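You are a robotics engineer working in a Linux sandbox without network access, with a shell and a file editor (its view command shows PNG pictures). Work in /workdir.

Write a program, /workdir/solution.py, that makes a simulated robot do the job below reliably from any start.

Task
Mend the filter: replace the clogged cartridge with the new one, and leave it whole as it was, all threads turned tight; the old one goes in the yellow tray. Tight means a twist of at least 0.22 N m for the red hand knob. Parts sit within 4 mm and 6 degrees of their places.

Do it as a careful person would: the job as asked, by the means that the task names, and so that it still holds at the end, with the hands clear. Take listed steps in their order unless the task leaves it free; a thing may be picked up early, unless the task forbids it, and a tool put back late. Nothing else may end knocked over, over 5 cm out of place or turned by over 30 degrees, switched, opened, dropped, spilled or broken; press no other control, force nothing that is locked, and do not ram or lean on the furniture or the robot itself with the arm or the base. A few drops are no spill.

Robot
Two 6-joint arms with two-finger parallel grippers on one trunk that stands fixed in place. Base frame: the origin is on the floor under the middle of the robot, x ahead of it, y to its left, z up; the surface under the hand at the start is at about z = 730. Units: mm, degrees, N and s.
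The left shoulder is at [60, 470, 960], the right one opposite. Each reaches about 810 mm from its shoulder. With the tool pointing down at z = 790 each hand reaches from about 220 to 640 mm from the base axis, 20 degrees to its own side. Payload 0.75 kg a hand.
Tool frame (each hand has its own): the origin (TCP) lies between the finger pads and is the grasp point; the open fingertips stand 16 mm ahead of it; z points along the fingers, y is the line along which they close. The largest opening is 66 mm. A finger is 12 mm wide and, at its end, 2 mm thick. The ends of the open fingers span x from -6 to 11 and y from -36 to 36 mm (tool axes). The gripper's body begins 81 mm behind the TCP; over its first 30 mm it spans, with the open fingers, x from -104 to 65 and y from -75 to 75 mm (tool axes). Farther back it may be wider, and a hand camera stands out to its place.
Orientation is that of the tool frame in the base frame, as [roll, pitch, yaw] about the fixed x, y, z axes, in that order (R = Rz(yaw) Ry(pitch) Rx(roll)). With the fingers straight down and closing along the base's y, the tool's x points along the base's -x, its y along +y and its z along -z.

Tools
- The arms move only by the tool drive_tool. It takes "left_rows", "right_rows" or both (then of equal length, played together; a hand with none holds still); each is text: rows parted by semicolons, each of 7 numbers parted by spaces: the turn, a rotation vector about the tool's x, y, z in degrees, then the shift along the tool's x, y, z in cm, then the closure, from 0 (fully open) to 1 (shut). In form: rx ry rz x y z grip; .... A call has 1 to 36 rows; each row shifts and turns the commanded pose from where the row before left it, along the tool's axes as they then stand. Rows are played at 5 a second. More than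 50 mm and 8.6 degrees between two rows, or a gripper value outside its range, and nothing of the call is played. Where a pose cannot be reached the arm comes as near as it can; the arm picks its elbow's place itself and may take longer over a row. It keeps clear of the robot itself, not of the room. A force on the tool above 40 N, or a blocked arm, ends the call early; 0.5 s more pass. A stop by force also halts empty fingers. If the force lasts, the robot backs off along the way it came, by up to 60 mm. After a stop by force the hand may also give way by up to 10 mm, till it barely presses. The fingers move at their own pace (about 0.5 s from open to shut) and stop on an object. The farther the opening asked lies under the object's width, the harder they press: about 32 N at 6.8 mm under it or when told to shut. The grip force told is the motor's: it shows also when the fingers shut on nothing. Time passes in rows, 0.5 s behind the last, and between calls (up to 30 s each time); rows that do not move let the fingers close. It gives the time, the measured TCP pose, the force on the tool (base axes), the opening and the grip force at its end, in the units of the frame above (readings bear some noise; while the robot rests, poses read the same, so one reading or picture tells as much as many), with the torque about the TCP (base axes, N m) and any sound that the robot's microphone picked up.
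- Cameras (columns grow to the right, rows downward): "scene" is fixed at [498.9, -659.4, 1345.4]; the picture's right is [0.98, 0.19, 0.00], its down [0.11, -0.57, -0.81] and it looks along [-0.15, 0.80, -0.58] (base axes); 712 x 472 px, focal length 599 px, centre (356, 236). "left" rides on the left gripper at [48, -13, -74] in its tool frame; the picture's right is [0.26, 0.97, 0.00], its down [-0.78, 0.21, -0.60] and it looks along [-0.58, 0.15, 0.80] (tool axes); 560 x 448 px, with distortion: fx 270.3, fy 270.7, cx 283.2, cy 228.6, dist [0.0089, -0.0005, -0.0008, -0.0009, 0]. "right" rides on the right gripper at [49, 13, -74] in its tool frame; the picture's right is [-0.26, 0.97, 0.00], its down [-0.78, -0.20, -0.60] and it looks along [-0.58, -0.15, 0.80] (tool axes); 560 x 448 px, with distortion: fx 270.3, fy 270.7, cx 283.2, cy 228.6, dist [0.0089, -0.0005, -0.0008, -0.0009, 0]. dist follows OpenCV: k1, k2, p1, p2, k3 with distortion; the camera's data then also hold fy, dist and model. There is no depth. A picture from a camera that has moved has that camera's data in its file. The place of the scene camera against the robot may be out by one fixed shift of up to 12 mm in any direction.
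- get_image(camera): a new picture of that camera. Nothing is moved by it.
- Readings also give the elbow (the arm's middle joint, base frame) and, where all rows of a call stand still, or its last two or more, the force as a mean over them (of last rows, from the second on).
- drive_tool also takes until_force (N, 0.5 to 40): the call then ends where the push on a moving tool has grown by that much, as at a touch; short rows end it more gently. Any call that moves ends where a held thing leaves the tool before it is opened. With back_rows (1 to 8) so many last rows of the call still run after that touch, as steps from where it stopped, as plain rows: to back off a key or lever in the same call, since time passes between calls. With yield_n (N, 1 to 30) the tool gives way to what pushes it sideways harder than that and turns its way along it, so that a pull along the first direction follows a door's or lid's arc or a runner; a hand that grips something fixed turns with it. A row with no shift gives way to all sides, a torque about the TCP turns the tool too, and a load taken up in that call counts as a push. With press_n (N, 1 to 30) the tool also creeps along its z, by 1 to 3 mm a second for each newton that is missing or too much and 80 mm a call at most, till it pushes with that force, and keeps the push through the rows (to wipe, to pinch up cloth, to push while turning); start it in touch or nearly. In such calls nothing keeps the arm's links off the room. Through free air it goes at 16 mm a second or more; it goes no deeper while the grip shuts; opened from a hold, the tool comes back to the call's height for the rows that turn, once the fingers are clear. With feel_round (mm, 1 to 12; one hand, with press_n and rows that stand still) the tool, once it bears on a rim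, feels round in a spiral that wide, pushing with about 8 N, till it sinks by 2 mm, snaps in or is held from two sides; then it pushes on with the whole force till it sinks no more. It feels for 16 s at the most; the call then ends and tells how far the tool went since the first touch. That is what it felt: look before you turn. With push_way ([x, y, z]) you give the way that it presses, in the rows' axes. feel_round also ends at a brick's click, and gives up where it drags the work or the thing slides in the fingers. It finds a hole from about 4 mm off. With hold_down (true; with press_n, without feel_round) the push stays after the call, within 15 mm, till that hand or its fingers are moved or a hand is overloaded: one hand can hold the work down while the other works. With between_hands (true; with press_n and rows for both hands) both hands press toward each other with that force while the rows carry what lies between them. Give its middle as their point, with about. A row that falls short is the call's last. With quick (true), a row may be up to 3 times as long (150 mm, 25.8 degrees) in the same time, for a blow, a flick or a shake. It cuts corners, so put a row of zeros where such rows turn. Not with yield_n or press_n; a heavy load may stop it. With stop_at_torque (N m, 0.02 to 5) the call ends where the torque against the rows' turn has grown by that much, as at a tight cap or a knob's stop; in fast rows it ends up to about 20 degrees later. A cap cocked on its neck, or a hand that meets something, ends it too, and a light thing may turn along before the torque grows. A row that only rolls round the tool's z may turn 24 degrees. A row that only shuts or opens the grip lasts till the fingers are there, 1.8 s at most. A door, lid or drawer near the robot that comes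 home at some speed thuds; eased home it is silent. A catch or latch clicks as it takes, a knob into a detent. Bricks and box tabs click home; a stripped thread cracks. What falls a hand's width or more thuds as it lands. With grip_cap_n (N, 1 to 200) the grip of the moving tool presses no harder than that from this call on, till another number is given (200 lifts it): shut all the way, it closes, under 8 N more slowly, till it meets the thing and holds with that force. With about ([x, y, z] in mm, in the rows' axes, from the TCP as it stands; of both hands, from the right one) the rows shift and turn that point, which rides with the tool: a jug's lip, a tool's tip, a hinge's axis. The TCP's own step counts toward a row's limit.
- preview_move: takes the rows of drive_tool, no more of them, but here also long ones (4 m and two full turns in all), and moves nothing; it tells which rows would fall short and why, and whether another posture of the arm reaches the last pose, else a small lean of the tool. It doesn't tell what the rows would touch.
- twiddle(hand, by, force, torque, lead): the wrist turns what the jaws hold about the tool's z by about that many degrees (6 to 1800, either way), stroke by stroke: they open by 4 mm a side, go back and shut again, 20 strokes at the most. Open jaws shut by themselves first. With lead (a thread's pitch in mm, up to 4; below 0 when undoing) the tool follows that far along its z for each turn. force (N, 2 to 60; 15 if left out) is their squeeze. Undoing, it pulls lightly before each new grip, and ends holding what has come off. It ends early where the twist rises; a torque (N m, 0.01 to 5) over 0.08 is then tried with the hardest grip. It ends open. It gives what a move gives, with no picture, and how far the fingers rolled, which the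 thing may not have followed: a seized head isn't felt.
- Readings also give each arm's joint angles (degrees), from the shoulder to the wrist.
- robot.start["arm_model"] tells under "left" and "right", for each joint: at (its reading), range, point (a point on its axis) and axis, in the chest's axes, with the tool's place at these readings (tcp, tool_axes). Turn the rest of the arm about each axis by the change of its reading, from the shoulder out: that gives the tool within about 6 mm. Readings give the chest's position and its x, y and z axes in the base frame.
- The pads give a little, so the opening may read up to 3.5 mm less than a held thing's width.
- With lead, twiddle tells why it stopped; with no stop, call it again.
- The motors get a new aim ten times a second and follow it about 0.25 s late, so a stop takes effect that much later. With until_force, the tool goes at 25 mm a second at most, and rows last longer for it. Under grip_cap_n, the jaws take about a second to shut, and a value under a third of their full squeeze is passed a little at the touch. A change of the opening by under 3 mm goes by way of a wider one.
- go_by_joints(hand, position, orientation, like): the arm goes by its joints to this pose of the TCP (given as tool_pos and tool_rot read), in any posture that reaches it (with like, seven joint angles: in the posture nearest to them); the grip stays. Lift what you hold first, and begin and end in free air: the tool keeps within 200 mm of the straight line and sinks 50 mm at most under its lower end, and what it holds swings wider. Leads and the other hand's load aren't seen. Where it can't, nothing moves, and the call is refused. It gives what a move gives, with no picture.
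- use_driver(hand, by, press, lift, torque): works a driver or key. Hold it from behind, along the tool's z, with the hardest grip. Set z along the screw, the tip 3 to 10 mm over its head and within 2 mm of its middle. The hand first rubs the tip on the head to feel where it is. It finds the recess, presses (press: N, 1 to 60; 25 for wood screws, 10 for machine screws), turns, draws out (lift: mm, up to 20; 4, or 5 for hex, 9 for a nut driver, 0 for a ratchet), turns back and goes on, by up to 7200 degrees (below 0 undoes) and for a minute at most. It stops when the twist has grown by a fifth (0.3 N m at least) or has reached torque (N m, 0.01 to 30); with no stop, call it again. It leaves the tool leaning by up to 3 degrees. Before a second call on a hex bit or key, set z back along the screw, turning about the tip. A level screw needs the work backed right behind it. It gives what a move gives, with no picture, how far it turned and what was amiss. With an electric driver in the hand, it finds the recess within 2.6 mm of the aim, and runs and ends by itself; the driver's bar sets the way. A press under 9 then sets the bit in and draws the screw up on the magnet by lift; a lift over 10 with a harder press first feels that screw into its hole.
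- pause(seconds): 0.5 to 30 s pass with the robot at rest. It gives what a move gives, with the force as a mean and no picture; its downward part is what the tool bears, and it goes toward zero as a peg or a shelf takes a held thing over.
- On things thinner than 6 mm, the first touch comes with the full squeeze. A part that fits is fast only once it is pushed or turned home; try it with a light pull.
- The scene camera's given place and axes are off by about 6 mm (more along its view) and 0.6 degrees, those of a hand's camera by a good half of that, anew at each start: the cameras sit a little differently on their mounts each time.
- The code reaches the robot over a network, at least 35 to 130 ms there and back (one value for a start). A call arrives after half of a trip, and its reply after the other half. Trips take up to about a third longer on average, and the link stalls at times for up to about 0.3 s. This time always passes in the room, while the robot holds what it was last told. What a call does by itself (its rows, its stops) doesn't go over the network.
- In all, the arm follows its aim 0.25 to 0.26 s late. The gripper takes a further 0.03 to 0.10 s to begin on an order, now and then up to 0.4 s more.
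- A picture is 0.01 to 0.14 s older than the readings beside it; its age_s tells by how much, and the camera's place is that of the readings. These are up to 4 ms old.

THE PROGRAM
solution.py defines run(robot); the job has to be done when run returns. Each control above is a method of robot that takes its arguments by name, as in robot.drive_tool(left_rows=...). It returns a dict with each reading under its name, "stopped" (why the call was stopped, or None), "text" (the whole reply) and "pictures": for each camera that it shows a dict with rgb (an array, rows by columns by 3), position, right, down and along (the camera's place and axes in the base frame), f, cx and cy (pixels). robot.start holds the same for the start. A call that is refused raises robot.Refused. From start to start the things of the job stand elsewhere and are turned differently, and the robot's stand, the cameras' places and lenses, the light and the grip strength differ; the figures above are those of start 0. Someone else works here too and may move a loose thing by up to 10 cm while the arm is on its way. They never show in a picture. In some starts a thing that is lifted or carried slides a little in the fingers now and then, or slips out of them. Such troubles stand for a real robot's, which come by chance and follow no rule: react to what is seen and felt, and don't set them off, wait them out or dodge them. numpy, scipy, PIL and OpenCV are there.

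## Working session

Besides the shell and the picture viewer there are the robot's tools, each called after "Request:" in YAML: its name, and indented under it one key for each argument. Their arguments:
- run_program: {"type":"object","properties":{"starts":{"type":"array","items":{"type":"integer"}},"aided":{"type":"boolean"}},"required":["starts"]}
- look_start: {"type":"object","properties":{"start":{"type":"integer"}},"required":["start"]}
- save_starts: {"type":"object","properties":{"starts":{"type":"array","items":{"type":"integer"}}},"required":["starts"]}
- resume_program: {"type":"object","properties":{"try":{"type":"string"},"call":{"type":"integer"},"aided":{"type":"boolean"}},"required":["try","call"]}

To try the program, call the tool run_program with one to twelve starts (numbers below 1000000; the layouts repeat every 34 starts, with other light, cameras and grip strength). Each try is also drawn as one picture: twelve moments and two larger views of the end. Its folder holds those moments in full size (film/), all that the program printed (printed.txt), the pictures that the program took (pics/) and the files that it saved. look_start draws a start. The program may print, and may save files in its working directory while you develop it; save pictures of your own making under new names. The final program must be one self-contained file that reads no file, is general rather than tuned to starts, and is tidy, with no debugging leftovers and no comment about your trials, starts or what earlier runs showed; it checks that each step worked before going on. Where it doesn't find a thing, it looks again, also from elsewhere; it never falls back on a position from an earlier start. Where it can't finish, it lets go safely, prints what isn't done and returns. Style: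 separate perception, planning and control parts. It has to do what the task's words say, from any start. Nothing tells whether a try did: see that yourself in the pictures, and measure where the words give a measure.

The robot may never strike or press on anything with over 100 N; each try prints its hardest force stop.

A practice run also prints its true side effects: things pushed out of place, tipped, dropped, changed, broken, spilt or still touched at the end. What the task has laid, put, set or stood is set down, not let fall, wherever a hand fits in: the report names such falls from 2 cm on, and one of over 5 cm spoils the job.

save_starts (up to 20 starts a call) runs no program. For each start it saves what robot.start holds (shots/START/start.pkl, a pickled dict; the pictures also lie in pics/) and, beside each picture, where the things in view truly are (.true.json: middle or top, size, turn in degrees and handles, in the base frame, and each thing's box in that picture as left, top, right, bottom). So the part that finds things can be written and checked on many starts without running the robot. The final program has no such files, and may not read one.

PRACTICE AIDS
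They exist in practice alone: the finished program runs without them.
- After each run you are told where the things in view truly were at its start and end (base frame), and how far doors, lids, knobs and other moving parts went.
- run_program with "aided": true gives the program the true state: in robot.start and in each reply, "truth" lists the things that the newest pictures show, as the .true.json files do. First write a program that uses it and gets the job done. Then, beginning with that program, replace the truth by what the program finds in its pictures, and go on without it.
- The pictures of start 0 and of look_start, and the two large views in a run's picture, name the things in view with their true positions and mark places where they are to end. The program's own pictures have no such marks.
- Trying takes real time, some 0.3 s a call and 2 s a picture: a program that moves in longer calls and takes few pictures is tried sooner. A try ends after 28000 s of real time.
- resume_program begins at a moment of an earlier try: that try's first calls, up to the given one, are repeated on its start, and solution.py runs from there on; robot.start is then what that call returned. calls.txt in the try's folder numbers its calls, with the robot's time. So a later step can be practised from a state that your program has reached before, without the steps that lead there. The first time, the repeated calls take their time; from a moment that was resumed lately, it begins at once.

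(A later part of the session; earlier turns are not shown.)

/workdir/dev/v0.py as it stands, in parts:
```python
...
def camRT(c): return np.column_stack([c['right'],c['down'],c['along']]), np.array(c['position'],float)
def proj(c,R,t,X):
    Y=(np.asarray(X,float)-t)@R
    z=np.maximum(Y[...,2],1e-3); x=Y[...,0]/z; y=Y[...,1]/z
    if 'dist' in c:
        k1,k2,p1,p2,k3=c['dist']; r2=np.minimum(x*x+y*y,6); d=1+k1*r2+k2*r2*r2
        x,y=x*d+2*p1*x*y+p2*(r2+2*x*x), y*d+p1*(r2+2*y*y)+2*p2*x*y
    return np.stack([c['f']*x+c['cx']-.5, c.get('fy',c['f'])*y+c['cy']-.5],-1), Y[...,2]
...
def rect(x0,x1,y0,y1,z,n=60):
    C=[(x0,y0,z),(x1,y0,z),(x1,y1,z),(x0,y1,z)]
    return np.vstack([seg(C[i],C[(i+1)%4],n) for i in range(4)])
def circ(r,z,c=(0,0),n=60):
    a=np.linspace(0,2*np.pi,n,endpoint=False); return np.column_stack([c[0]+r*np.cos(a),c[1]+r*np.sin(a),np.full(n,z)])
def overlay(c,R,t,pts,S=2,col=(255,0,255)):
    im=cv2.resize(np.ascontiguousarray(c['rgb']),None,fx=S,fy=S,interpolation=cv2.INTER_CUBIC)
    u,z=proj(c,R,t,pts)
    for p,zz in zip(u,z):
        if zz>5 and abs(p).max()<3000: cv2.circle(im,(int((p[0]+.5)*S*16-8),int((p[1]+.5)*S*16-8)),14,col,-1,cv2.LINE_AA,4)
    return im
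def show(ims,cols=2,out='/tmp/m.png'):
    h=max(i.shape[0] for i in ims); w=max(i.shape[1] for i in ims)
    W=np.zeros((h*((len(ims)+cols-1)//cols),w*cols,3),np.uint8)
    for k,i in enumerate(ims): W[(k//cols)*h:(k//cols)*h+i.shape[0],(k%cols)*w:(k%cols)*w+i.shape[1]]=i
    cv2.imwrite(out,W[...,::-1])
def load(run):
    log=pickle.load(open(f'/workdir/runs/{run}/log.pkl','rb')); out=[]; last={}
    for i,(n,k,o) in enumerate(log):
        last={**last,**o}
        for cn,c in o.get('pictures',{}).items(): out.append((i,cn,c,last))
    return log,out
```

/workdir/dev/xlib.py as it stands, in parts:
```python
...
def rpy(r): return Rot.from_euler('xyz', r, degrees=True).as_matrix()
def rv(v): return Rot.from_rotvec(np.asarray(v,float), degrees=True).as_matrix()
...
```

```bash
cd /workdir/dev; cat > v1.py <<'EOF'
from v0 import *
from scipy.ndimage import map_coordinates, gaussian_filter1d
COL=dict(board=(122,141,127),wood=(195,176,138),wall=(186,187,173),label=(225,230,225),base=(62,80,125),tray=(225,220,65),knob=(195,60,55),cap=(65,130,195),dark=(40,40,38),paper=(115,112,102))
def feat(rgb):
    L=np.log(np.asarray(rgb,np.float32)+10)
    return np.stack([.35*L[...,1],L[...,0]-L[...,1],L[...,2]-L[...,1]],-1)
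FE={k:feat(v) for k,v in COL.items()}
class Edges:
    def __init__(s): s.X=[];s.T=[];s.D=[];s.A=[];s.B=[];s.g=[]
    def add(s,X,T,D,a,b,g):
        n=len(X); s.X.append(X); s.T.append(np.broadcast_to(T,(n,3))); s.D.append(np.broadcast_to(D,(n,3))); s.A.append(np.tile(FE[a],(n,1))); s.B.append(np.tile(FE[b],(n,1))); s.g+= [g]*n
    def line(s,p,q,D,a,b,g,n):
        p=np.array(p,float);q=np.array(q,float); f=(np.arange(n)[:,None]+.5)/n
        s.add(p+f*(q-p),(q-p)/np.linalg.norm(q-p),np.array(D,float),a,b,g)
    def done(s):
        for k in 'XTDAB': setattr(s,k,np.vstack(getattr(s,k)))
        s.g=np.array(s.g); return s
def normals(c,R,t,X,T,D):
    u,z=proj(c,R,t,X); tt=proj(c,R,t,X+.5*T)[0]-u; tt/=np.linalg.norm(tt,axis=1,keepdims=True)+1e-9
    n=np.column_stack([-tt[:,1],tt[:,0]]); d=proj(c,R,t,X+.5*D)[0]-u
    n*=np.where((n*d).sum(1)>0,-1,1)[:,None]
    H,W=c['rgb'].shape[:2]
    ok=(z>15)&(u[:,0]>3)&(u[:,0]<W-4)&(u[:,1]>3)&(u[:,1]<H-4)
    return u,n,tt,ok
def profiles(img,u,n,tt,s):
    P=u[:,None,:]+s[None,:,None]*n[:,None,:]; acc=0
    for k in (-1.2,0,1.2):
        Q=(P+k*tt[:,None,:]).astype(np.float32)
        acc=acc+cv2.remap(img,Q[...,0],Q[...,1],cv2.INTER_LINEAR,borderMode=cv2.BORDER_REPLICATE)
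    return acc/3
def find(c,u,n,tt,A,B,reach,gap=2.0):
    img=c.setdefault('f32',c['rgb'].astype(np.float32))
    k=int(gap*2); s=np.arange(-reach-gap-1,reach+gap+1.01,.5)
    P=profiles(img,u,n,tt,s); F=feat(P)
    a=F[:,:-2*k]; b=F[:,2*k:]; sm=s[k:-k]; e=(A-B)[:,None]; en=np.linalg.norm(e,axis=2)
    d=a-b; along=(d*e).sum(2)/en**2; across=np.linalg.norm(d-along[...,None]*e,axis=2)/en
    mis=np.maximum(np.linalg.norm(a-A[:,None],axis=2),np.linalg.norm(b-B[:,None],axis=2))
    sc=np.clip(along,0,1.2)*np.exp(-(across/.6)**2/2)*np.exp(-(mis/(.17+.25*en))**2/2)
    sc2=sc*np.exp(-(sm/(1.5*reach))**2/2)
    j=sc2.argmax(1); i=np.arange(len(u)); best=sc[i,j]
    dv=P[i,j]-P[i,j+2*k]; p=(P*dv[:,None]).sum(2)
    g=-gaussian_filter1d(p,1.6,axis=1,order=1,mode='nearest')
    idx=np.arange(len(s))[None]; gm=np.where(abs(idx-(j+k)[:,None])<=k,g,-np.inf); gm[:,0]=gm[:,-1]=-np.inf
    m=gm.argmax(1); y0,y1,y2=g[i,m-1],g[i,m],g[i,m+1]
    den=y0-2*y1+y2; off=s[m]+.5*np.clip(.5*(y0-y2)/np.where(den<0,den,-1e-9),-1,1)
    return off,best*(y1>=y0)*(y1>=y2)
def kit(G):
    E=Edges()
    E.line((-125,-315,742),(-125,315,742),(1,0,0),'board','wood','near',90)
    E.line((105,-315,742),(105,315,742),(-1,0,0),'board','wood','far',90)
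    E.line((-125,-315,742),(105,-315,742),(0,1,0),'board','wood','right',40)
    E.line((-125,315,742),(105,315,742),(0,-1,0),'board','wood','left',40)
    x0,x1,y0,y1=G['lx0'],G['lx1'],G['ly0'],G['ly1']; z=742.3
    E.line((x0,y0,z),(x0,y1,z),(1,0,0),'label','board','l0',25)
    E.line((x1,y0,z),(x1,y1,z),(-1,0,0),'label','board','l1',25)
    E.line((x0+2,y0,z),(x1-2,y0,z),(0,1,0),'label','board','l2',6)
    E.line((x0+2,y1,z),(x1-2,y1,z),(0,-1,0),'label','board','l3',6)
    E.line((G['wall'],-450,730),(G['wall'],450,730),(-1,0,0),'wood','wall','wall',90)
    return E.done()
def basesil(G,t):
    E=Edges(); w=G['bw']
    for d in ((1,0),(-1,0),(0,1),(0,-1)):
        d=np.array(d+(0,),float); e=np.array([-d[1],d[0],0]); z=G['bz0'] if t@d>w else G['bz1']
        E.line(d*w-e*(w-4)+[0,0,z],d*w+e*(w-4)+[0,0,z],-d,'base','board','base',22)
    return E.done()
def join(*Es):
    E=Edges()
    for k in 'XTDAB': setattr(E,k,np.vstack([getattr(e,k) for e in Es]))
    E.g=np.concatenate([e.g for e in Es]); return E
def hidden(X,t,cx,cy,r,z0,z1):
    # segment X->t against vertical cylinder
    d=t-X; f0=np.clip((z0-X[:,2])/d[:,2],0,1); f1=np.clip((z1-X[:,2])/d[:,2],0,1)
    q=X[:,:2]-[cx,cy]; f=np.clip(-(q*d[:,:2]).sum(1)/(d[:,:2]**2).sum(1),f0,f1)
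    return np.linalg.norm(q+f[:,None]*d[:,:2],axis=1)<r
def model(G,t):
    E=join(kit(G),basesil(G,t))
    E.vis=~(hidden(E.X,t,0,0,51,750,858)|hidden(E.X,t,0,0,21,858,898))
    return E
def moved(R,t,piv,p):
    Q=rv(p[:3]); return Q@R, piv+Q@(t-piv)+p[3:6]
def coarse(c,R,t,piv,G,span=8):
    E=model(G,t); F=feat(cv2.GaussianBlur(c['rgb'].astype(np.float32),(0,0),1.5))
    u,n,tt,ok=normals(c,R,t,E.X,E.T,E.D); H,W=F.shape[:2]
    ok=E.vis&(proj(c,R,t,E.X)[1]>15)&(abs(u-[W/2,H/2])<[W/2+30,H/2+30]).all(1)&(E.g!='l0')
    X=E.X[ok];n=n[ok];A=E.A[ok];B=E.B[ok]; best=(-1,None)
    g=np.arange(-span,span+.1,1.)
    ps=np.array([(a,b,r) for a in g for b in g for r in np.arange(-4,4.1,2)])@R.T
    Qs=Rot.from_rotvec(ps,degrees=True).as_matrix()
    Xs=np.einsum('nj,kjl->knl',X-piv,Qs)+piv
    U=proj(c,R,t,Xs)[0]
    def S(P): P=P.astype(np.float32); return cv2.remap(F,P[...,0],P[...,1],cv2.INTER_LINEAR,borderMode=cv2.BORDER_CONSTANT,borderValue=0)
    a=S(U-4*n);b=S(U+4*n); e=A-B; en=np.linalg.norm(e,axis=1)
    al=((a-b)*e).sum(2)/en**2
    mis=np.maximum(np.linalg.norm(a-A,axis=2),np.linalg.norm(b-B,axis=2))
    sc=(np.clip(al,0,1)*np.exp(-(mis/(.17+.25*en))**2/2)).sum(1)
    return np.r_[ps[sc.argmax()],0,0,0]
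def fit(c,R0,t0,piv,G,sig=(4,4,4,8,8,8),span=8):
    p=coarse(c,R0,t0,piv,G,span); sig=np.array(sig,float)
    for reach,sc in ((12,4),(8,2),(5,1),(3,.6),(2,.4)):
        R,t=moved(R0,t0,piv,p); E=model(G,t)
        u,n,tt,ok=normals(c,R,t,E.X,E.T,E.D); ok&=E.vis; i=np.where(ok)[0]
        off,q=find(c,u[i],n[i],tt[i],E.A[i],E.B[i],reach); k=q>.2; i=i[k]; tg=u[i]+off[k,None]*n[i]; n=n[i]; X=E.X[i]
        def res(p): return ((proj(c,*moved(R0,t0,piv,p),X)[0]-tg)*n).sum(1)
        for it in range(4):
            r=res(p); J=np.column_stack([(res(p+1e-3*e)-r)/1e-3 for e in np.eye(6)])
            w=1/(1+(r/sc)**2)/1.0**2
            Hs=J.T@(w[:,None]*J)+np.diag(1/sig**2); p=p-np.linalg.solve(Hs,J.T@(w*r)+p/sig**2)
    r=res(p)
    return dict(p=p,i=i,tg=tg,n=n,r=r,g=E.g[i],sd=np.sqrt(np.diag(np.linalg.inv(Hs))),R0=R0,t0=t0,piv=piv,c=c,E=E)
G0=dict(lx0=-122,lx1=-103,ly0=-70,ly1=70,wall=220,bw=55,bz0=742,bz1=752)
EOF
cat > t1.py <<'EOF'
from v1 import *
import json,time
from scipy.optimize import least_squares
views=[]
for s in range(34):
    d=pickle.load(open(f'../shots/{s}/start.pkl','rb'))
    T=[x for x in json.load(open(f'../shots/{s}/pics/000_scene.true.json'))['things'] if x['name']=='dust filter pot'][0]
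    P=np.array(T['centre'][:2]+[0])
    for cam in ['scene','left','right']:
        c=d['pictures'][cam]; R,t=camRT(c)
        views.append((s,cam,c,R,t-P,(t if cam=='scene' else np.array(d[cam+'_tool_pos']))-P))
G=dict(G0); keys=list(G)
for rnd in range(3):
    fits=[fit(c,R,t,piv,G,(1,1,1,12,12,12) if cam=='scene' else (4,4,4,8,8,8),3 if cam=='scene' else 8) for s,cam,c,R,t,piv in views]
    # schur step on geometry
    for it in range(5):
        Hs=np.eye(len(keys))*.01; b=np.zeros(len(keys)); st=[]
        for f in fits:
            def res(p,G): 
                R,t=moved(f['R0'],f['t0'],f['piv'],p); return ((proj(f['c'],R,t,model(G,moved(f['R0'],f['t0'],f['piv'],f['p'])[1]).X[f['i']])[0]-f['tg'])*f['n']).sum(1)
            r=res(f['p'],G); Jp=np.column_stack([(res(f['p']+1e-3*e,G)-r)/1e-3 for e in np.eye(6)]); Jg=np.column_stack([(res(f['p'],{**G,k:G[k]+1e-3})-r)/1e-3 for k in keys])
            w=(1/(1+(r/.7)**2))[:,None]; A=Jp.T@(w*Jp)+np.eye(6)*.01; C=Jp.T@(w*Jg); gp=Jp.T@(w[:,0]*r)
            Hs+=Jg.T@(w*Jg)-C.T@np.linalg.solve(A,C); b+=Jg.T@(w[:,0]*r)-C.T@np.linalg.solve(A,gp); st.append((A,C,gp))
        dg=-np.linalg.solve(Hs,b)
        for f,(A,C,gp) in zip(fits,st): f['p']=f['p']-np.linalg.solve(A,gp+C@dg)
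        for k,v in zip(keys,dg): G[k]+=v
    print({k:round(float(v),2) for k,v in G.items()})
for cams in (['scene'],['left','right']):
  for g in np.unique(fits[0]['E'].g):
    r=np.concatenate([f['r'][f['g']==g] for f,v in zip(fits,views) if v[1] in cams]); print(cams,g,len(r),np.percentile(r,[10,50,90]) if len(r) else '')
for f,v in list(zip(fits,views))[:45]: print(v[0],v[1],len(f['r']),np.median(abs(f['r'])).round(2),f['p'],f['sd'])
EOF
time python3 t1.py
```

```text
{'lx0': -122.64, 'lx1': -107.78, 'ly0': -71.6, 'ly1': 71.44, 'wall': 225.65, 'bw': 55.26, 'bz0': 741.93, 'bz1': 753.07}
{'lx0': -122.69, 'lx1': -107.99, 'ly0': -72.25, 'ly1': 72.13, 'wall': 226.37, 'bw': 55.34, 'bz0': 741.21, 'bz1': 752.89}
{'lx0': -122.7, 'lx1': -108.03, 'ly0': -72.59, 'ly1': 72.49, 'wall': 226.58, 'bw': 55.38, 'bz0': 740.98, 'bz1': 752.83}
['scene'] base 1872 [-0.82 -0.1   0.32]
['scene'] far 2594 [-0.26  0.06  0.4 ]
['scene'] l0 714 [-0.17  0.05  0.24]
['scene'] l1 814 [-0.45 -0.16  0.09]
['scene'] l2 177 [-2.02 -1.53 -0.  ]
['scene'] l3 193 [-3.47 -1.17 -0.1 ]
['scene'] left 739 [-2.05  0.03  0.37]
['scene'] near 2528 [-0.74  0.    0.39]
['scene'] right 620 [-0.34 -0.09  0.13]
['scene'] wall 2365 [-2.33 -0.11  0.36]
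['left', 'right'] base 2695 [-0.84  0.02  0.48]
['left', 'right'] far 2191 [-0.55 -0.12  0.26]
['left', 'right'] l0 1137 [-0.15  0.01  0.14]
['left', 'right'] l1 1311 [-0.15  0.05  0.23]
['left', 'right'] l2 224 [-3.89 -0.04  0.11]
['left', 'right'] l3 212 [-4.2   0.03  0.33]
['left', 'right'] left 246 [-0.07  0.34  0.85]
['left', 'right'] near 3112 [-0.29 -0.05  0.13]
['left', 'right'] right 1190 [-0.13  0.11  0.35]
['left', 'right'] wall 3011 [-0.18  0.02  0.25]
0 scene 312 0.18 [-0.81  0.57  0.41  3.43 10.17 13.33] [0.18 0.22 0.05 2.43 1.67 2.06]
0 left 203 0.13 [ 3.57 -2.09  0.26  2.92  1.38 -0.82] [0.21 0.19 0.07 0.83 1.16 1.14]
0 right 277 0.13 [-2.    0.14  2.18  2.05  2.35  6.67] [0.19 0.16 0.06 0.89 1.28 0.93]
1 scene 305 0.13 [ 0.08 -0.59  0.4  -2.09 14.52 12.86] [0.22 0.24 0.07 3.11 2.74 2.42]
1 left 219 0.12 [-0.7   0.6   0.45 -8.83  2.57 -3.3 ] [0.26 0.15 0.12 0.72 2.08 1.18]
1 right 308 0.16 [ 0.56  2.89 -0.55  0.17  1.05  5.68] [0.2  0.2  0.08 1.14 1.66 1.57]
2 scene 271 0.24 [-0.16  0.66 -0.27  9.69 20.17 16.21] [0.33 0.37 0.09 5.66 5.71 3.14]
2 left 141 0.11 [ 0.79 -2.93 -1.15 -6.17 -8.39  8.96] [0.22 0.18 0.09 1.   1.44 0.82]
2 right 207 0.18 [-0.54 -2.35  0.68 -2.53  6.29  5.06] [0.16 0.14 0.07 0.7  0.96 0.64]
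3 scene 410 0.14 [ 0.39 -0.72  0.2   2.58  1.14 23.86] [0.21 0.24 0.08 4.13 3.67 4.46]
3 left 259 0.12 [-2.05  1.08  2.16 -3.81 -6.82  4.98] [0.18 0.26 0.07 1.64 1.37 1.59]
3 right 212 0.22 [-0.23 -1.67 -0.26 -1.    5.55  2.01] [0.17 0.14 0.08 0.7  1.   0.64]
4 scene 450 0.23 [ 0.51  0.33 -0.33  9.75  4.78 18.52] [0.1  0.25 0.05 4.89 1.55 2.58]
4 left 226 0.12 [ 1.59 -0.35 -0.   -8.07  2.13  1.98] [0.26 0.16 0.09 0.84 2.03 0.97]
4 right 268 0.14 [ 0.52 -0.71  1.64 -1.12  5.51 10.07] [0.22 0.19 0.07 1.18 1.61 1.06]
5 scene 341 0.19 [-0.38 -0.   -0.03 11.   19.28 11.31] [0.15 0.26 0.05 3.17 1.82 1.9 ]
5 left 231 0.12 [ 1.37  0.45 -0.58  5.72 -6.21  1.5 ] [0.24 0.25 0.07 1.5  1.73 1.45]
5 right 211 0.13 [-1.85 -0.75  2.9   0.52  1.82  1.66] [0.18 0.15 0.06 0.73 1.06 0.69]
6 scene 408 0.28 [ 0.8  -0.27  0.45  1.19 -1.33 38.77] [0.15 0.31 0.06 7.65 3.45 4.5 ]
6 left 247 0.13 [ 0.36 -1.55 -0.47 -1.69 -1.29 -5.36] [0.22 0.13 0.09 0.69 1.65 0.79]
6 right 277 0.15 [ 0.51  2.5   0.42 -0.5   1.16 10.07] [0.22 0.2  0.07 1.29 1.72 1.21]
7 scene 312 0.18 [-0.13 -0.03  0.24 11.77 -2.7  15.08] [0.21 0.23 0.06 2.81 2.34 2.3 ]
7 left 136 0.1 [ 0.5  -0.75 -0.52 -0.11 -6.38 10.74] [0.19 0.2  0.07 1.15 1.24 0.74]
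7 right 276 0.14 [-0.79  2.11  0.89  8.86 -0.15 -5.84] [0.14 0.15 0.06 0.68 0.93 0.91]
8 scene 417 0.24 [-0.03  0.9   0.18 10.34 18.78 29.7 ] [0.14 0.31 0.06 6.94 2.83 4.35]
8 left 220 0.14 [-0.4  -1.39 -1.8  -3.2  -4.63 -0.13] [0.19 0.17 0.06 0.78 1.1  0.88]
8 right 275 0.15 [-4.25 -3.72  1.65 -1.45  5.59  0.34] [0.17 0.19 0.06 0.77 1.3  1.19]
9 scene 374 0.26 [-0.59  0.17 -0.59 10.85 -1.42 14.15] [0.19 0.32 0.05 5.21 2.62 3.12]
9 left 231 0.13 [ -5.44   1.35   2.07 -13.53  -9.98   6.94] [0.14 0.16 0.06 0.75 0.85 0.85]
9 right 282 0.13 [-2.2  -2.71  4.84  1.9   8.72  2.02] [0.21 0.2  0.07 0.89 1.69 1.48]
10 scene 384 0.17 [ 0.18 -0.2   1.   -8.97 -4.79  4.94] [0.15 0.1  0.13 1.03 2.88 2.91]
10 left 119 0.14 [ 1.74  1.13 -0.68  4.64  2.28  5.63] [0.46 0.19 0.23 1.11 2.59 0.92]
10 right 179 0.21 [-2.86 -2.07  0.4   3.63 -0.94 -4.45] [0.23 0.15 0.08 0.73 1.33 0.64]
11 scene 430 0.23 [ 0.63  0.25 -0.17 -0.82 -4.16 15.24] [0.08 0.2  0.04 2.3  0.7  1.26]
11 left 170 0.14 [  0.72  -2.02  -2.71  -2.23 -10.47   5.58] [0.22 0.22 0.07 1.06 1.24 1.12]
11 right 122 0.12 [-1.02  1.68  1.5   8.92 -3.63  1.76] [0.5  0.32 0.18 1.58 2.75 1.47]
12 scene 207 0.17 [ 0.71 -0.06  0.15 -7.13 53.28 -1.61] [0.27 0.37 0.18 3.35 5.66 6.72]
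12 left 168 0.14 [ 5.01 -1.31 -4.24  8.9   1.63  5.88] [0.21 0.2  0.07 0.97 1.17 0.96]
12 right 277 0.15 [-0.7   3.33 -0.96 -1.31 -4.7   6.02] [0.19 0.16 0.06 0.9  1.27 0.79]
13 scene 315 0.17 [ 0.09  0.47  0.12 -5.73  9.39  1.66] [0.15 0.21 0.05 2.41 1.45 1.98]
13 left 161 0.19 [ 3.3   0.51  2.22 -0.64 -0.34  5.59] [0.21 0.19 0.08 0.95 1.2  0.86]
13 right 278 0.13 [-2.56 -0.66  0.98  6.97 -2.06  6.29] [0.2  0.16 0.07 0.89 1.37 0.95]
14 scene 379 0.17 [-0.12  0.7  -0.62  1.54 15.87  7.37] [0.2  0.27 0.04 4.31 3.19 3.07]
14 left 207 0.09 [-3.42  2.76  1.46 -5.92 -6.6   6.35] [0.16 0.22 0.07 1.26 1.05 1.06]
14 right 304 0.15 [-1.   -0.99  3.03 -5.59  5.04  9.66] [0.23 0.18 0.07 0.96 1.67 1.19]
real	0m39.470s
user	0m38.297s
sys	0m2.006s
```

```bash
cd /workdir/dev; python3 - <<'EOF'
from v0 import *
def crop(f,b,S): 
    im=cv2.imread(f)[...,::-1][b[1]:b[3],b[0]:b[2]]; return cv2.resize(im,None,fx=S,fy=S,interpolation=cv2.INTER_CUBIC)
show([crop('../shots/10/pics/000_scene.png',(130,370,250,470),6),crop('../shots/10/pics/000_scene.png',(310,290,430,390),6),crop('../runs/005_start33/pics/026_left.png',(170,130,350,400),3.5),crop('../runs/005_start33/pics/018_left.png',(200,0,400,200),4)])
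EOF
```

```text
(no output)
```

View /tmp/m.png

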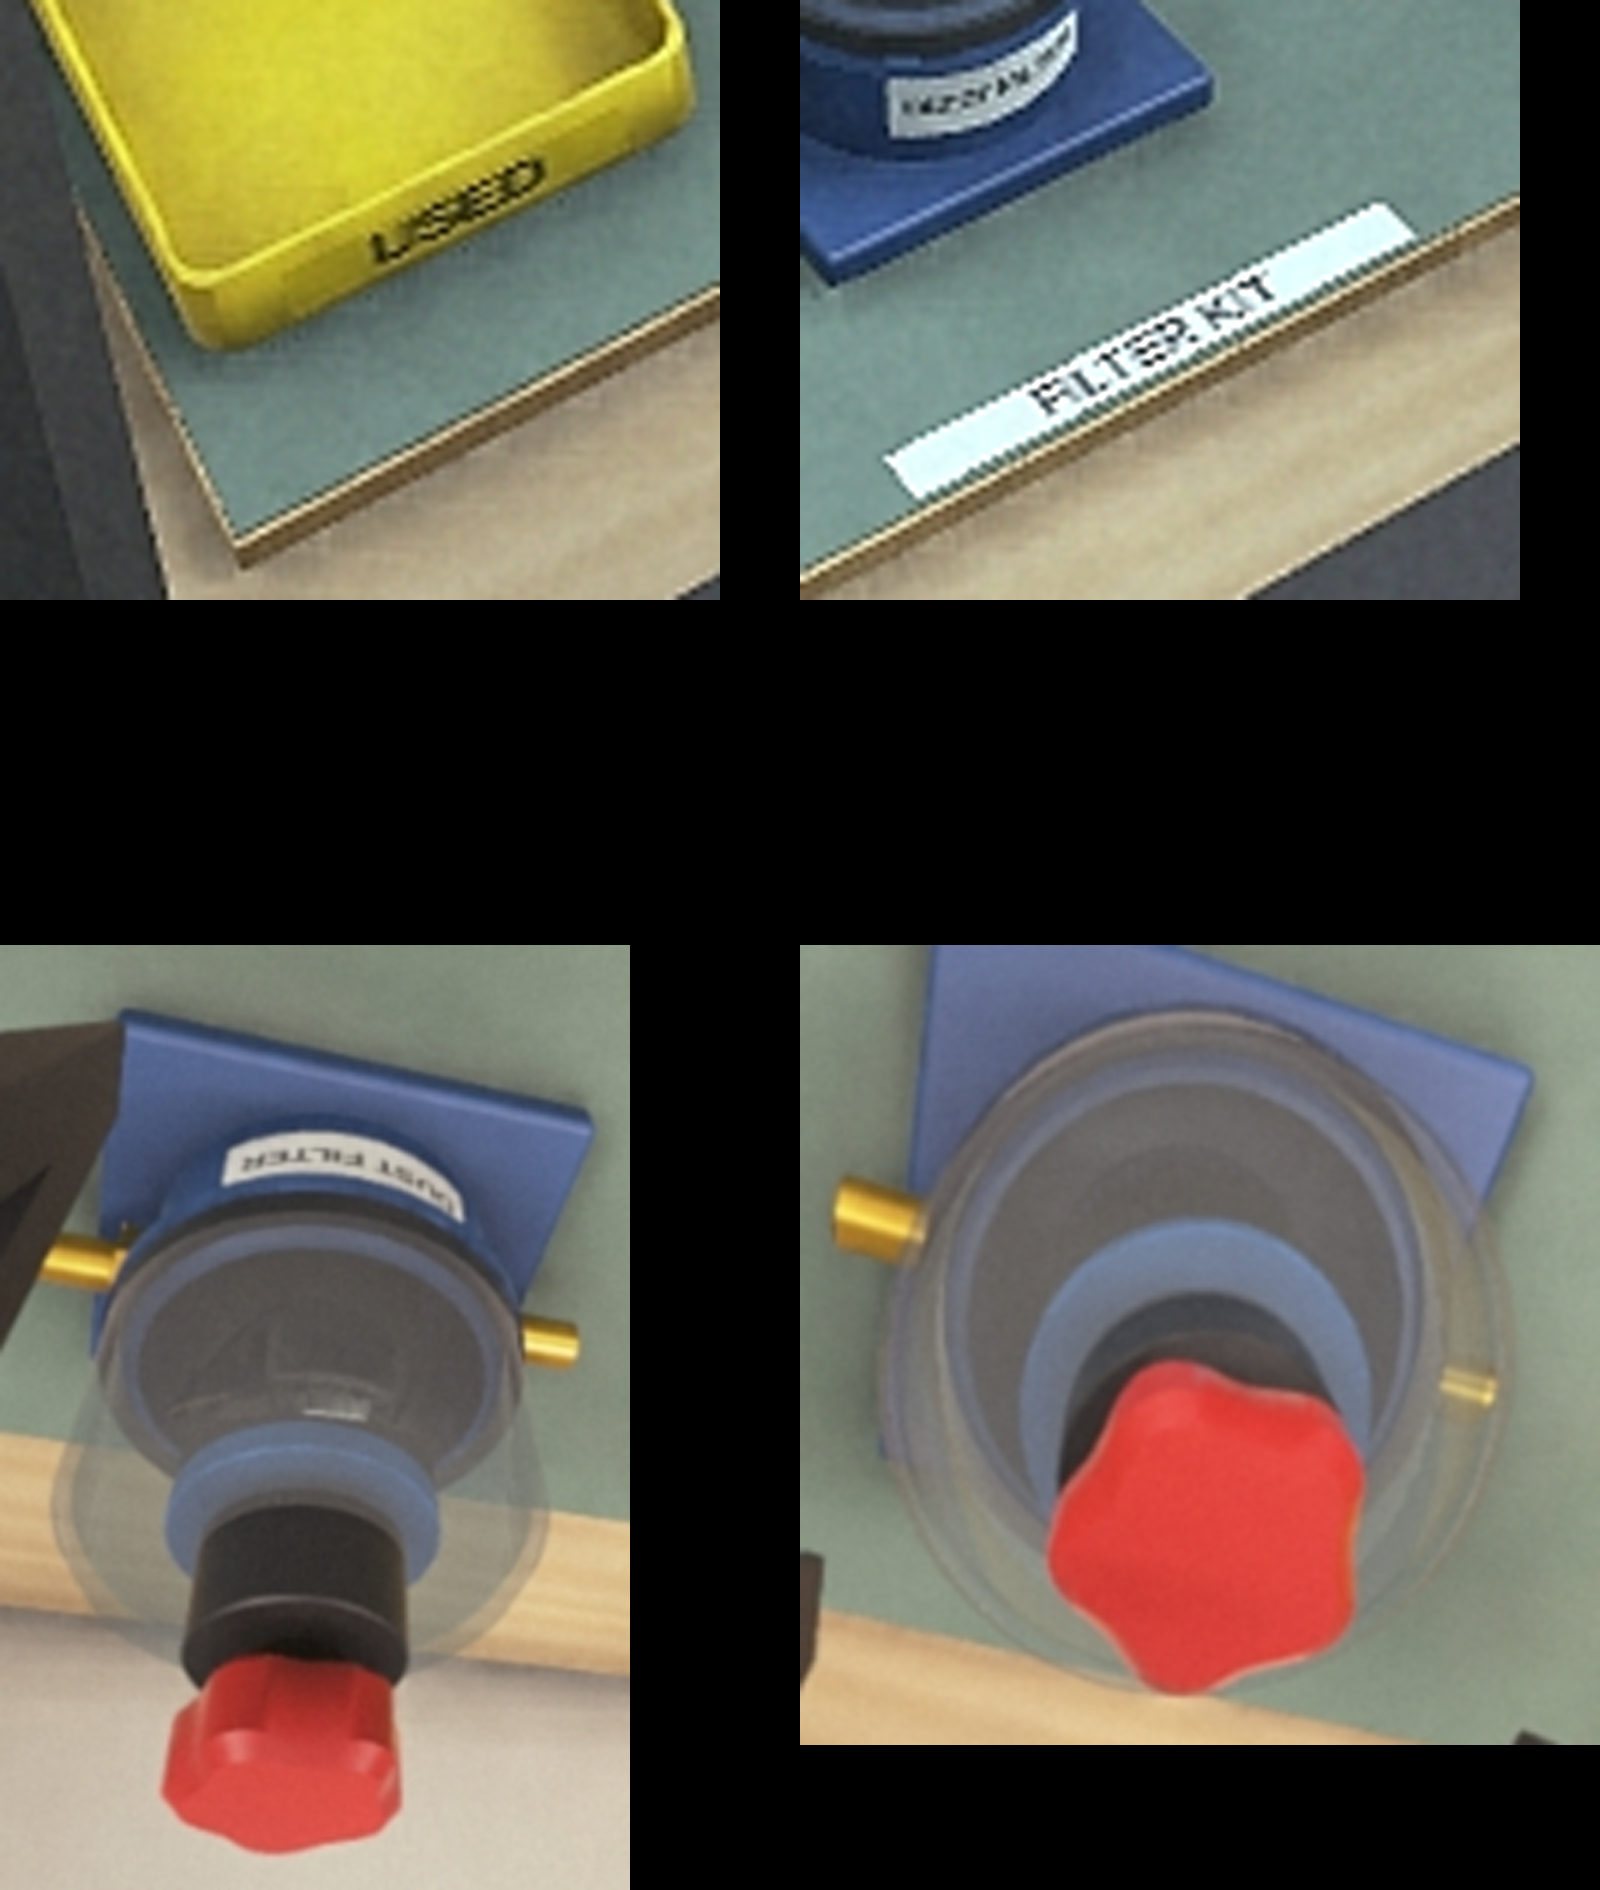

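```bash
cd /workdir/dev; python3 - <<'EOF'
import re
s=open('v1.py').read()
s=s.replace("""    E.line((-125,-315,742),(-125,315,742),(1,0,0),'board','wood','near',90)
    E.line((105,-315,742),(105,315,742),(-1,0,0),'board','wood','far',90)
    E.line((-125,-315,742),(105,-315,742),(0,1,0),'board','wood','right',40)
    E.line((-125,315,742),(105,315,742),(0,-1,0),'board','wood','left',40)
""","""    a,b,e=G['x0'],G['x1'],G['ye']
    E.line((a,-e,742),(a,-85,742),(1,0,0),'board','wood','near',35)
    E.line((a,85,742),(a,e,742),(1,0,0),'board','wood','near',35)
    E.line((b,-e,742),(b,e,742),(-1,0,0),'board','wood','far',90)
    E.line((a,-e,742),(b,-e,742),(0,1,0),'board','wood','right',40)
    E.line((a,e,742),(b,e,742),(0,-1,0),'board','wood','left',40)
""")
s=s.replace("G0=dict(lx0=-122,lx1=-103,ly0=-70,ly1=70,wall=220,bw=55,bz0=742,bz1=752)","G0=dict(x0=-123,x1=103,ye=313,lx0=-121,lx1=-106,ly0=-75,ly1=75,wall=225,bw=55,bz0=742,bz1=751)")
open('v1.py','w').write(s)
s=open('t1.py').read()
s=s.replace("for f in fits:\n            def res","for f,v in zip(fits,views):\n            pri=1/np.array((.6,.6,.6,9,9,12) if v[1]=='scene' else (2.5,2.5,2.5,6,6,6))**2\n            def res")
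s=s.replace("A=Jp.T@(w*Jp)+np.eye(6)*.01; C=Jp.T@(w*Jg); gp=Jp.T@(w[:,0]*r)","A=Jp.T@(w*Jp)+np.diag(pri); C=Jp.T@(w*Jg); gp=Jp.T@(w[:,0]*r)+pri*f['p']")
s=s.replace("for f,v in list(zip(fits,views))[:45]: print(v[0],v[1],len(f['r']),np.median(abs(f['r'])).round(2),f['p'],f['sd'])","""for cam in ('scene','left','right'):
    P=np.array([f['p'] for f,v in zip(fits,views) if v[1]==cam]); print(cam,np.median(P,0),P.std(0))
""")
open('t1.py','w').write(s)
EOF
python3 t1.py
```

```text
{'x0': -124.46, 'x1': 103.96, 'ye': 312.35, 'lx0': -122.18, 'lx1': -107.7, 'ly0': -74.52, 'ly1': 74.63, 'wall': 225.55, 'bw': 55.37, 'bz0': 740.45, 'bz1': 751.31}
{'x0': -124.72, 'x1': 104.03, 'ye': 312.31, 'lx0': -122.42, 'lx1': -107.93, 'ly0': -74.46, 'ly1': 74.7, 'wall': 225.65, 'bw': 55.57, 'bz0': 740.67, 'bz1': 750.51}
{'x0': -124.74, 'x1': 104.01, 'ye': 312.23, 'lx0': -122.45, 'lx1': -107.95, 'ly0': -74.39, 'ly1': 74.73, 'wall': 225.65, 'bw': 55.61, 'bz0': 740.78, 'bz1': 750.26}
['scene'] base 1918 [-0.48 -0.03  0.68]
['scene'] far 2602 [-0.36  0.02  0.33]
['scene'] l0 715 [-0.19  0.05  0.24]
['scene'] l1 816 [-0.51 -0.23  0.06]
['scene'] l2 173 [-0.82 -0.27  0.54]
['scene'] l3 181 [-1.1   0.05  0.48]
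['scene'] left 704 [-1.32 -0.06  0.18]
['scene'] near 1936 [-0.28  0.02  0.31]
['scene'] right 641 [-0.33 -0.05  0.13]
['scene'] wall 2356 [-2.11 -0.05  0.59]
['left', 'right'] base 2859 [-2.24 -0.01  0.37]
['left', 'right'] far 2185 [-0.36  0.    0.29]
['left', 'right'] l0 1138 [-0.15 -0.01  0.09]
['left', 'right'] l1 1309 [-0.14  0.07  0.23]
['left', 'right'] l2 282 [-0.27 -0.01  1.88]
['left', 'right'] l3 307 [-0.4  -0.01  2.07]
['left', 'right'] left 245 [-0.24  0.03  0.36]
['left', 'right'] near 2580 [-0.21  0.01  0.15]
['left', 'right'] right 1186 [-0.32  0.02  0.3 ]
['left', 'right'] wall 3010 [-0.19  0.01  0.19]
scene [ 0.15  0.01  0.15 -2.02  0.46 11.69] [ 0.58  0.52  0.33  8.48 12.16  9.62]
left [ 0.62 -0.8   0.36 -3.52 -2.94 -1.7 ] [2.3  1.76 2.31 5.17 6.69 4.37]
right [-0.46 -0.76  0.98 -2.07  1.84 -1.62] [1.83 1.96 1.78 5.03 3.85 3.83]
```

```bash
cd /workdir/dev; cat > t2.py <<'EOF'
from v1 import *
G=dict(x0=-124,x1=104,ye=313.5,lx0=-122,lx1=-107.5,ly0=-75,ly1=75,wall=225.3,bw=55,bz0=742,bz1=751)
log,pics=load('005_start33'); P=np.array([420,150,0.]); ims=[]
for i,cn,c,l in pics:
    if cn!='left': continue
    R,t=camRT(c); piv=np.array(l['left_tool_pos'])-P
    f=fit(c,R,t-P,piv,G); Rt=rpy(l['left_tool_rot'])
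    print(i,np.array(l['left_joint angles']),len(f['r']),np.median(abs(f['r'])).round(2),f['p'],'tool',f['p'][:3]@Rt,f['p'][3:]@Rt,f['sd'][3:])
    print('      ',{g:(int((f['g']==g).sum()),round(float(np.median(f['r'][f['g']==g])),2)) for g in map(str,np.unique(f['g']))})
    if i in (14,25,32,17):
        R1,t1=moved(R,t-P,piv,f['p']); ims.append(overlay(c,R1,t1,np.vstack([f['E'].X[f['i']],circ(19,897,n=30),rect(-85,85,185,305,772,20)]),1.7))
show(ims)
EOF
python3 t2.py
```

```text
0 [ 24.8 -10.3   0.   99.1   0.   91.7  24.7] 146 0.12 [ 1.93 -1.49  0.38  4.08 -6.11  4.68] tool [-1.93 -1.49 -0.4 ] [-4.04 -6.1  -4.74] [1.29 1.65 1.08]
       {'base': (46, -0.04), 'far': (16, -0.39), 'l1': (4, 0.05), 'l3': (3, 3.28), 'left': (8, 0.35), 'near': (32, -0.06), 'wall': (37, 0.04)}
7 [ 24.8 -10.3   0.   98.6   0.   92.5  24.7] 150 0.12 [ 1.96 -1.48  0.41  4.25 -6.15  5.01] tool [-1.96 -1.48 -0.44] [-4.19 -6.12 -5.09] [1.32 1.67 1.09]
       {'base': (46, -0.04), 'far': (17, -0.44), 'l1': (6, 0.04), 'l3': (4, 3.3), 'left': (8, 0.26), 'near': (32, -0.08), 'wall': (37, 0.03)}
10 [48.5 12.7  0.  85.1 -0.3 82.5 48.3] 211 0.11 [ 0.69 -2.76  0.07 -1.2  -5.63  0.48] tool [-0.71 -2.76 -0.09] [ 1.17 -5.63 -0.52] [0.5  0.64 0.54]
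       {'base': (43, -0.18), 'far': (22, -0.01), 'l0': (23, 0.2), 'l1': (25, -0.01), 'l2': (5, 0.01), 'l3': (6, -0.11), 'left': (7, 0.03), 'near': (35, -0.05), 'right': (3, -0.29), 'wall': (42, 0.02)}
12 [45.5 18.3  0.  76.7 -0.3 84.8 45.3] 140 0.09 [ 0.74 -2.68  0.22 -1.2  -0.42  0.89] tool [-0.75 -2.67 -0.22] [ 1.19 -0.42 -0.9 ] [1.08 0.9  1.16]
       {'base': (33, -0.06), 'far': (28, -0.06), 'l1': (8, -0.18), 'l3': (6, -4.6), 'near': (28, -0.03), 'wall': (37, 0.01)}
14 [42.  24.8  0.  67.  -0.3 88.2 41.7] 122 0.07 [ 1.   -2.89  0.39 -1.81 -0.97 -0.95] tool [-1.01 -2.88 -0.4 ] [ 1.81 -0.98  0.94] [1.21 2.52 0.94]
       {'base': (21, 0.02), 'far': (69, -0.01), 'wall': (32, 0.0)}
16 [41.9 26.8  0.  73.8 -0.3 79.  41.7] 81 0.08 [ 1.   -2.67 -0.04 -1.03 -1.54  0.29] tool [-1.01 -2.67  0.05] [ 1.03 -1.54 -0.29] [0.95 1.82 1.09]
       {'base': (16, -0.01), 'far': (34, -0.02), 'wall': (31, 0.02)}
18 [47.  20.8  0.  87.2 -0.3 73.7 46.8] 131 0.09 [ 0.62 -2.64 -0.43 -0.44 -1.71  0.65] tool [-0.64 -2.65  0.36] [ 0.44 -1.7  -0.69] [0.54 0.6  0.86]
       {'base': (33, -0.01), 'far': (11, -0.03), 'l0': (10, 0.57), 'l1': (20, 0.04), 'near': (22, -0.11), 'wall': (35, 0.02)}
20 [41.4 12.9  0.  98.5 -0.3 70.1 41.3] 137 0.1 [ 0.87 -2.55 -0.58 -0.52 -6.31  0.39] tool [-0.89 -2.56  0.51] [ 0.5 -6.3 -0.5] [0.46 0.58 0.77]
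       {'base': (27, 0.01), 'far': (20, 0.01), 'l0': (2, 0.66), 'l1': (12, -0.07), 'l3': (6, -0.03), 'left': (3, 0.25), 'near': (31, -0.08), 'wall': (36, 0.01)}
22 [51.7 26.8  0.  74.9 -0.3 78.3 51.5] 177 0.26 [ 0.01 -2.48 -0.32 -1.01 -1.34  2.9 ] tool [-0.02 -2.48  0.31] [ 0.99 -1.33 -2.91] [0.59 0.61 0.7 ]
       {'base': (42, -0.02), 'far': (15, -0.31), 'l0': (20, 0.05), 'l1': (25, 0.32), 'l2': (3, 4.74), 'l3': (5, -4.75), 'near': (13, 0.11), 'right': (12, 0.22), 'wall': (42, 0.06)}
24 [51.4 18.1  0.  99.3 -0.4 64.2 51.3] 168 0.22 [ 0.24 -2.55 -0.93 -0.79 -7.16  0.46] tool [-0.26 -2.57  0.86] [ 0.77 -7.14 -0.64] [0.23 0.38 0.56]
       {'base': (32, 0.28), 'far': (16, 0.15), 'l0': (25, 0.23), 'l1': (25, 0.12), 'l2': (6, 0.07), 'l3': (6, 0.17), 'near': (33, -0.44), 'wall': (25, -0.03)}
28 [41.7 25.8  0.  72.6 -0.2 81.5 -3.2] 156 0.11 [ 0.62 -2.76 -0.1  -3.63 -8.4  -0.72] tool [-2.39 -1.52  0.1 ] [-3.36 -8.52  0.69] [0.7  0.82 0.74]
       {'base': (18, -0.19), 'far': (55, -0.06), 'near': (20, 0.04), 'wall': (63, 0.04)}
30 [ 41.6  26.    0.   72.3  -0.1  81.7 -48.3] 185 0.11 [ 1.1  -2.46  0.15 -3.94 -1.93  1.22] tool [-2.46  1.09 -0.15] [-1.92 -3.94 -1.23] [0.66 0.71 0.34]
       {'base': (9, -0.95), 'far': (54, -0.05), 'l0': (18, 0.1), 'l1': (19, 0.03), 'l2': (6, 0.12), 'near': (3, -0.24), 'right': (30, -0.07), 'wall': (46, 0.06)}
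32 [41.7 26.2  0.  72.2 -0.2 81.9 86.3] 189 0.09 [ 0.98 -2.6  -0.03  1.67 -0.44  1.24] tool [ 1.12 -2.54  0.01] [-0.89 -1.47 -1.24] [0.69 0.44 0.35]
       {'base': (17, 0.0), 'far': (63, -0.04), 'l0': (11, 0.1), 'l1': (13, -0.0), 'near': (35, -0.05), 'wall': (50, 0.01)}
34 [ 41.7  26.2   0.   72.1  -0.3  81.7 131.1] 173 0.13 [ 0.89 -2.64 -0.01  3.03  2.21  1.51] tool [ 2.63 -0.92  0.  ] [-2.25 -3.01 -1.5 ] [0.79 0.61 0.33]
       {'base': (25, -0.0), 'far': (36, -0.01), 'l0': (23, 0.06), 'l1': (24, -0.09), 'l3': (6, -4.14), 'left': (6, -1.59), 'near': (37, -0.06), 'wall': (16, 0.06)}
```

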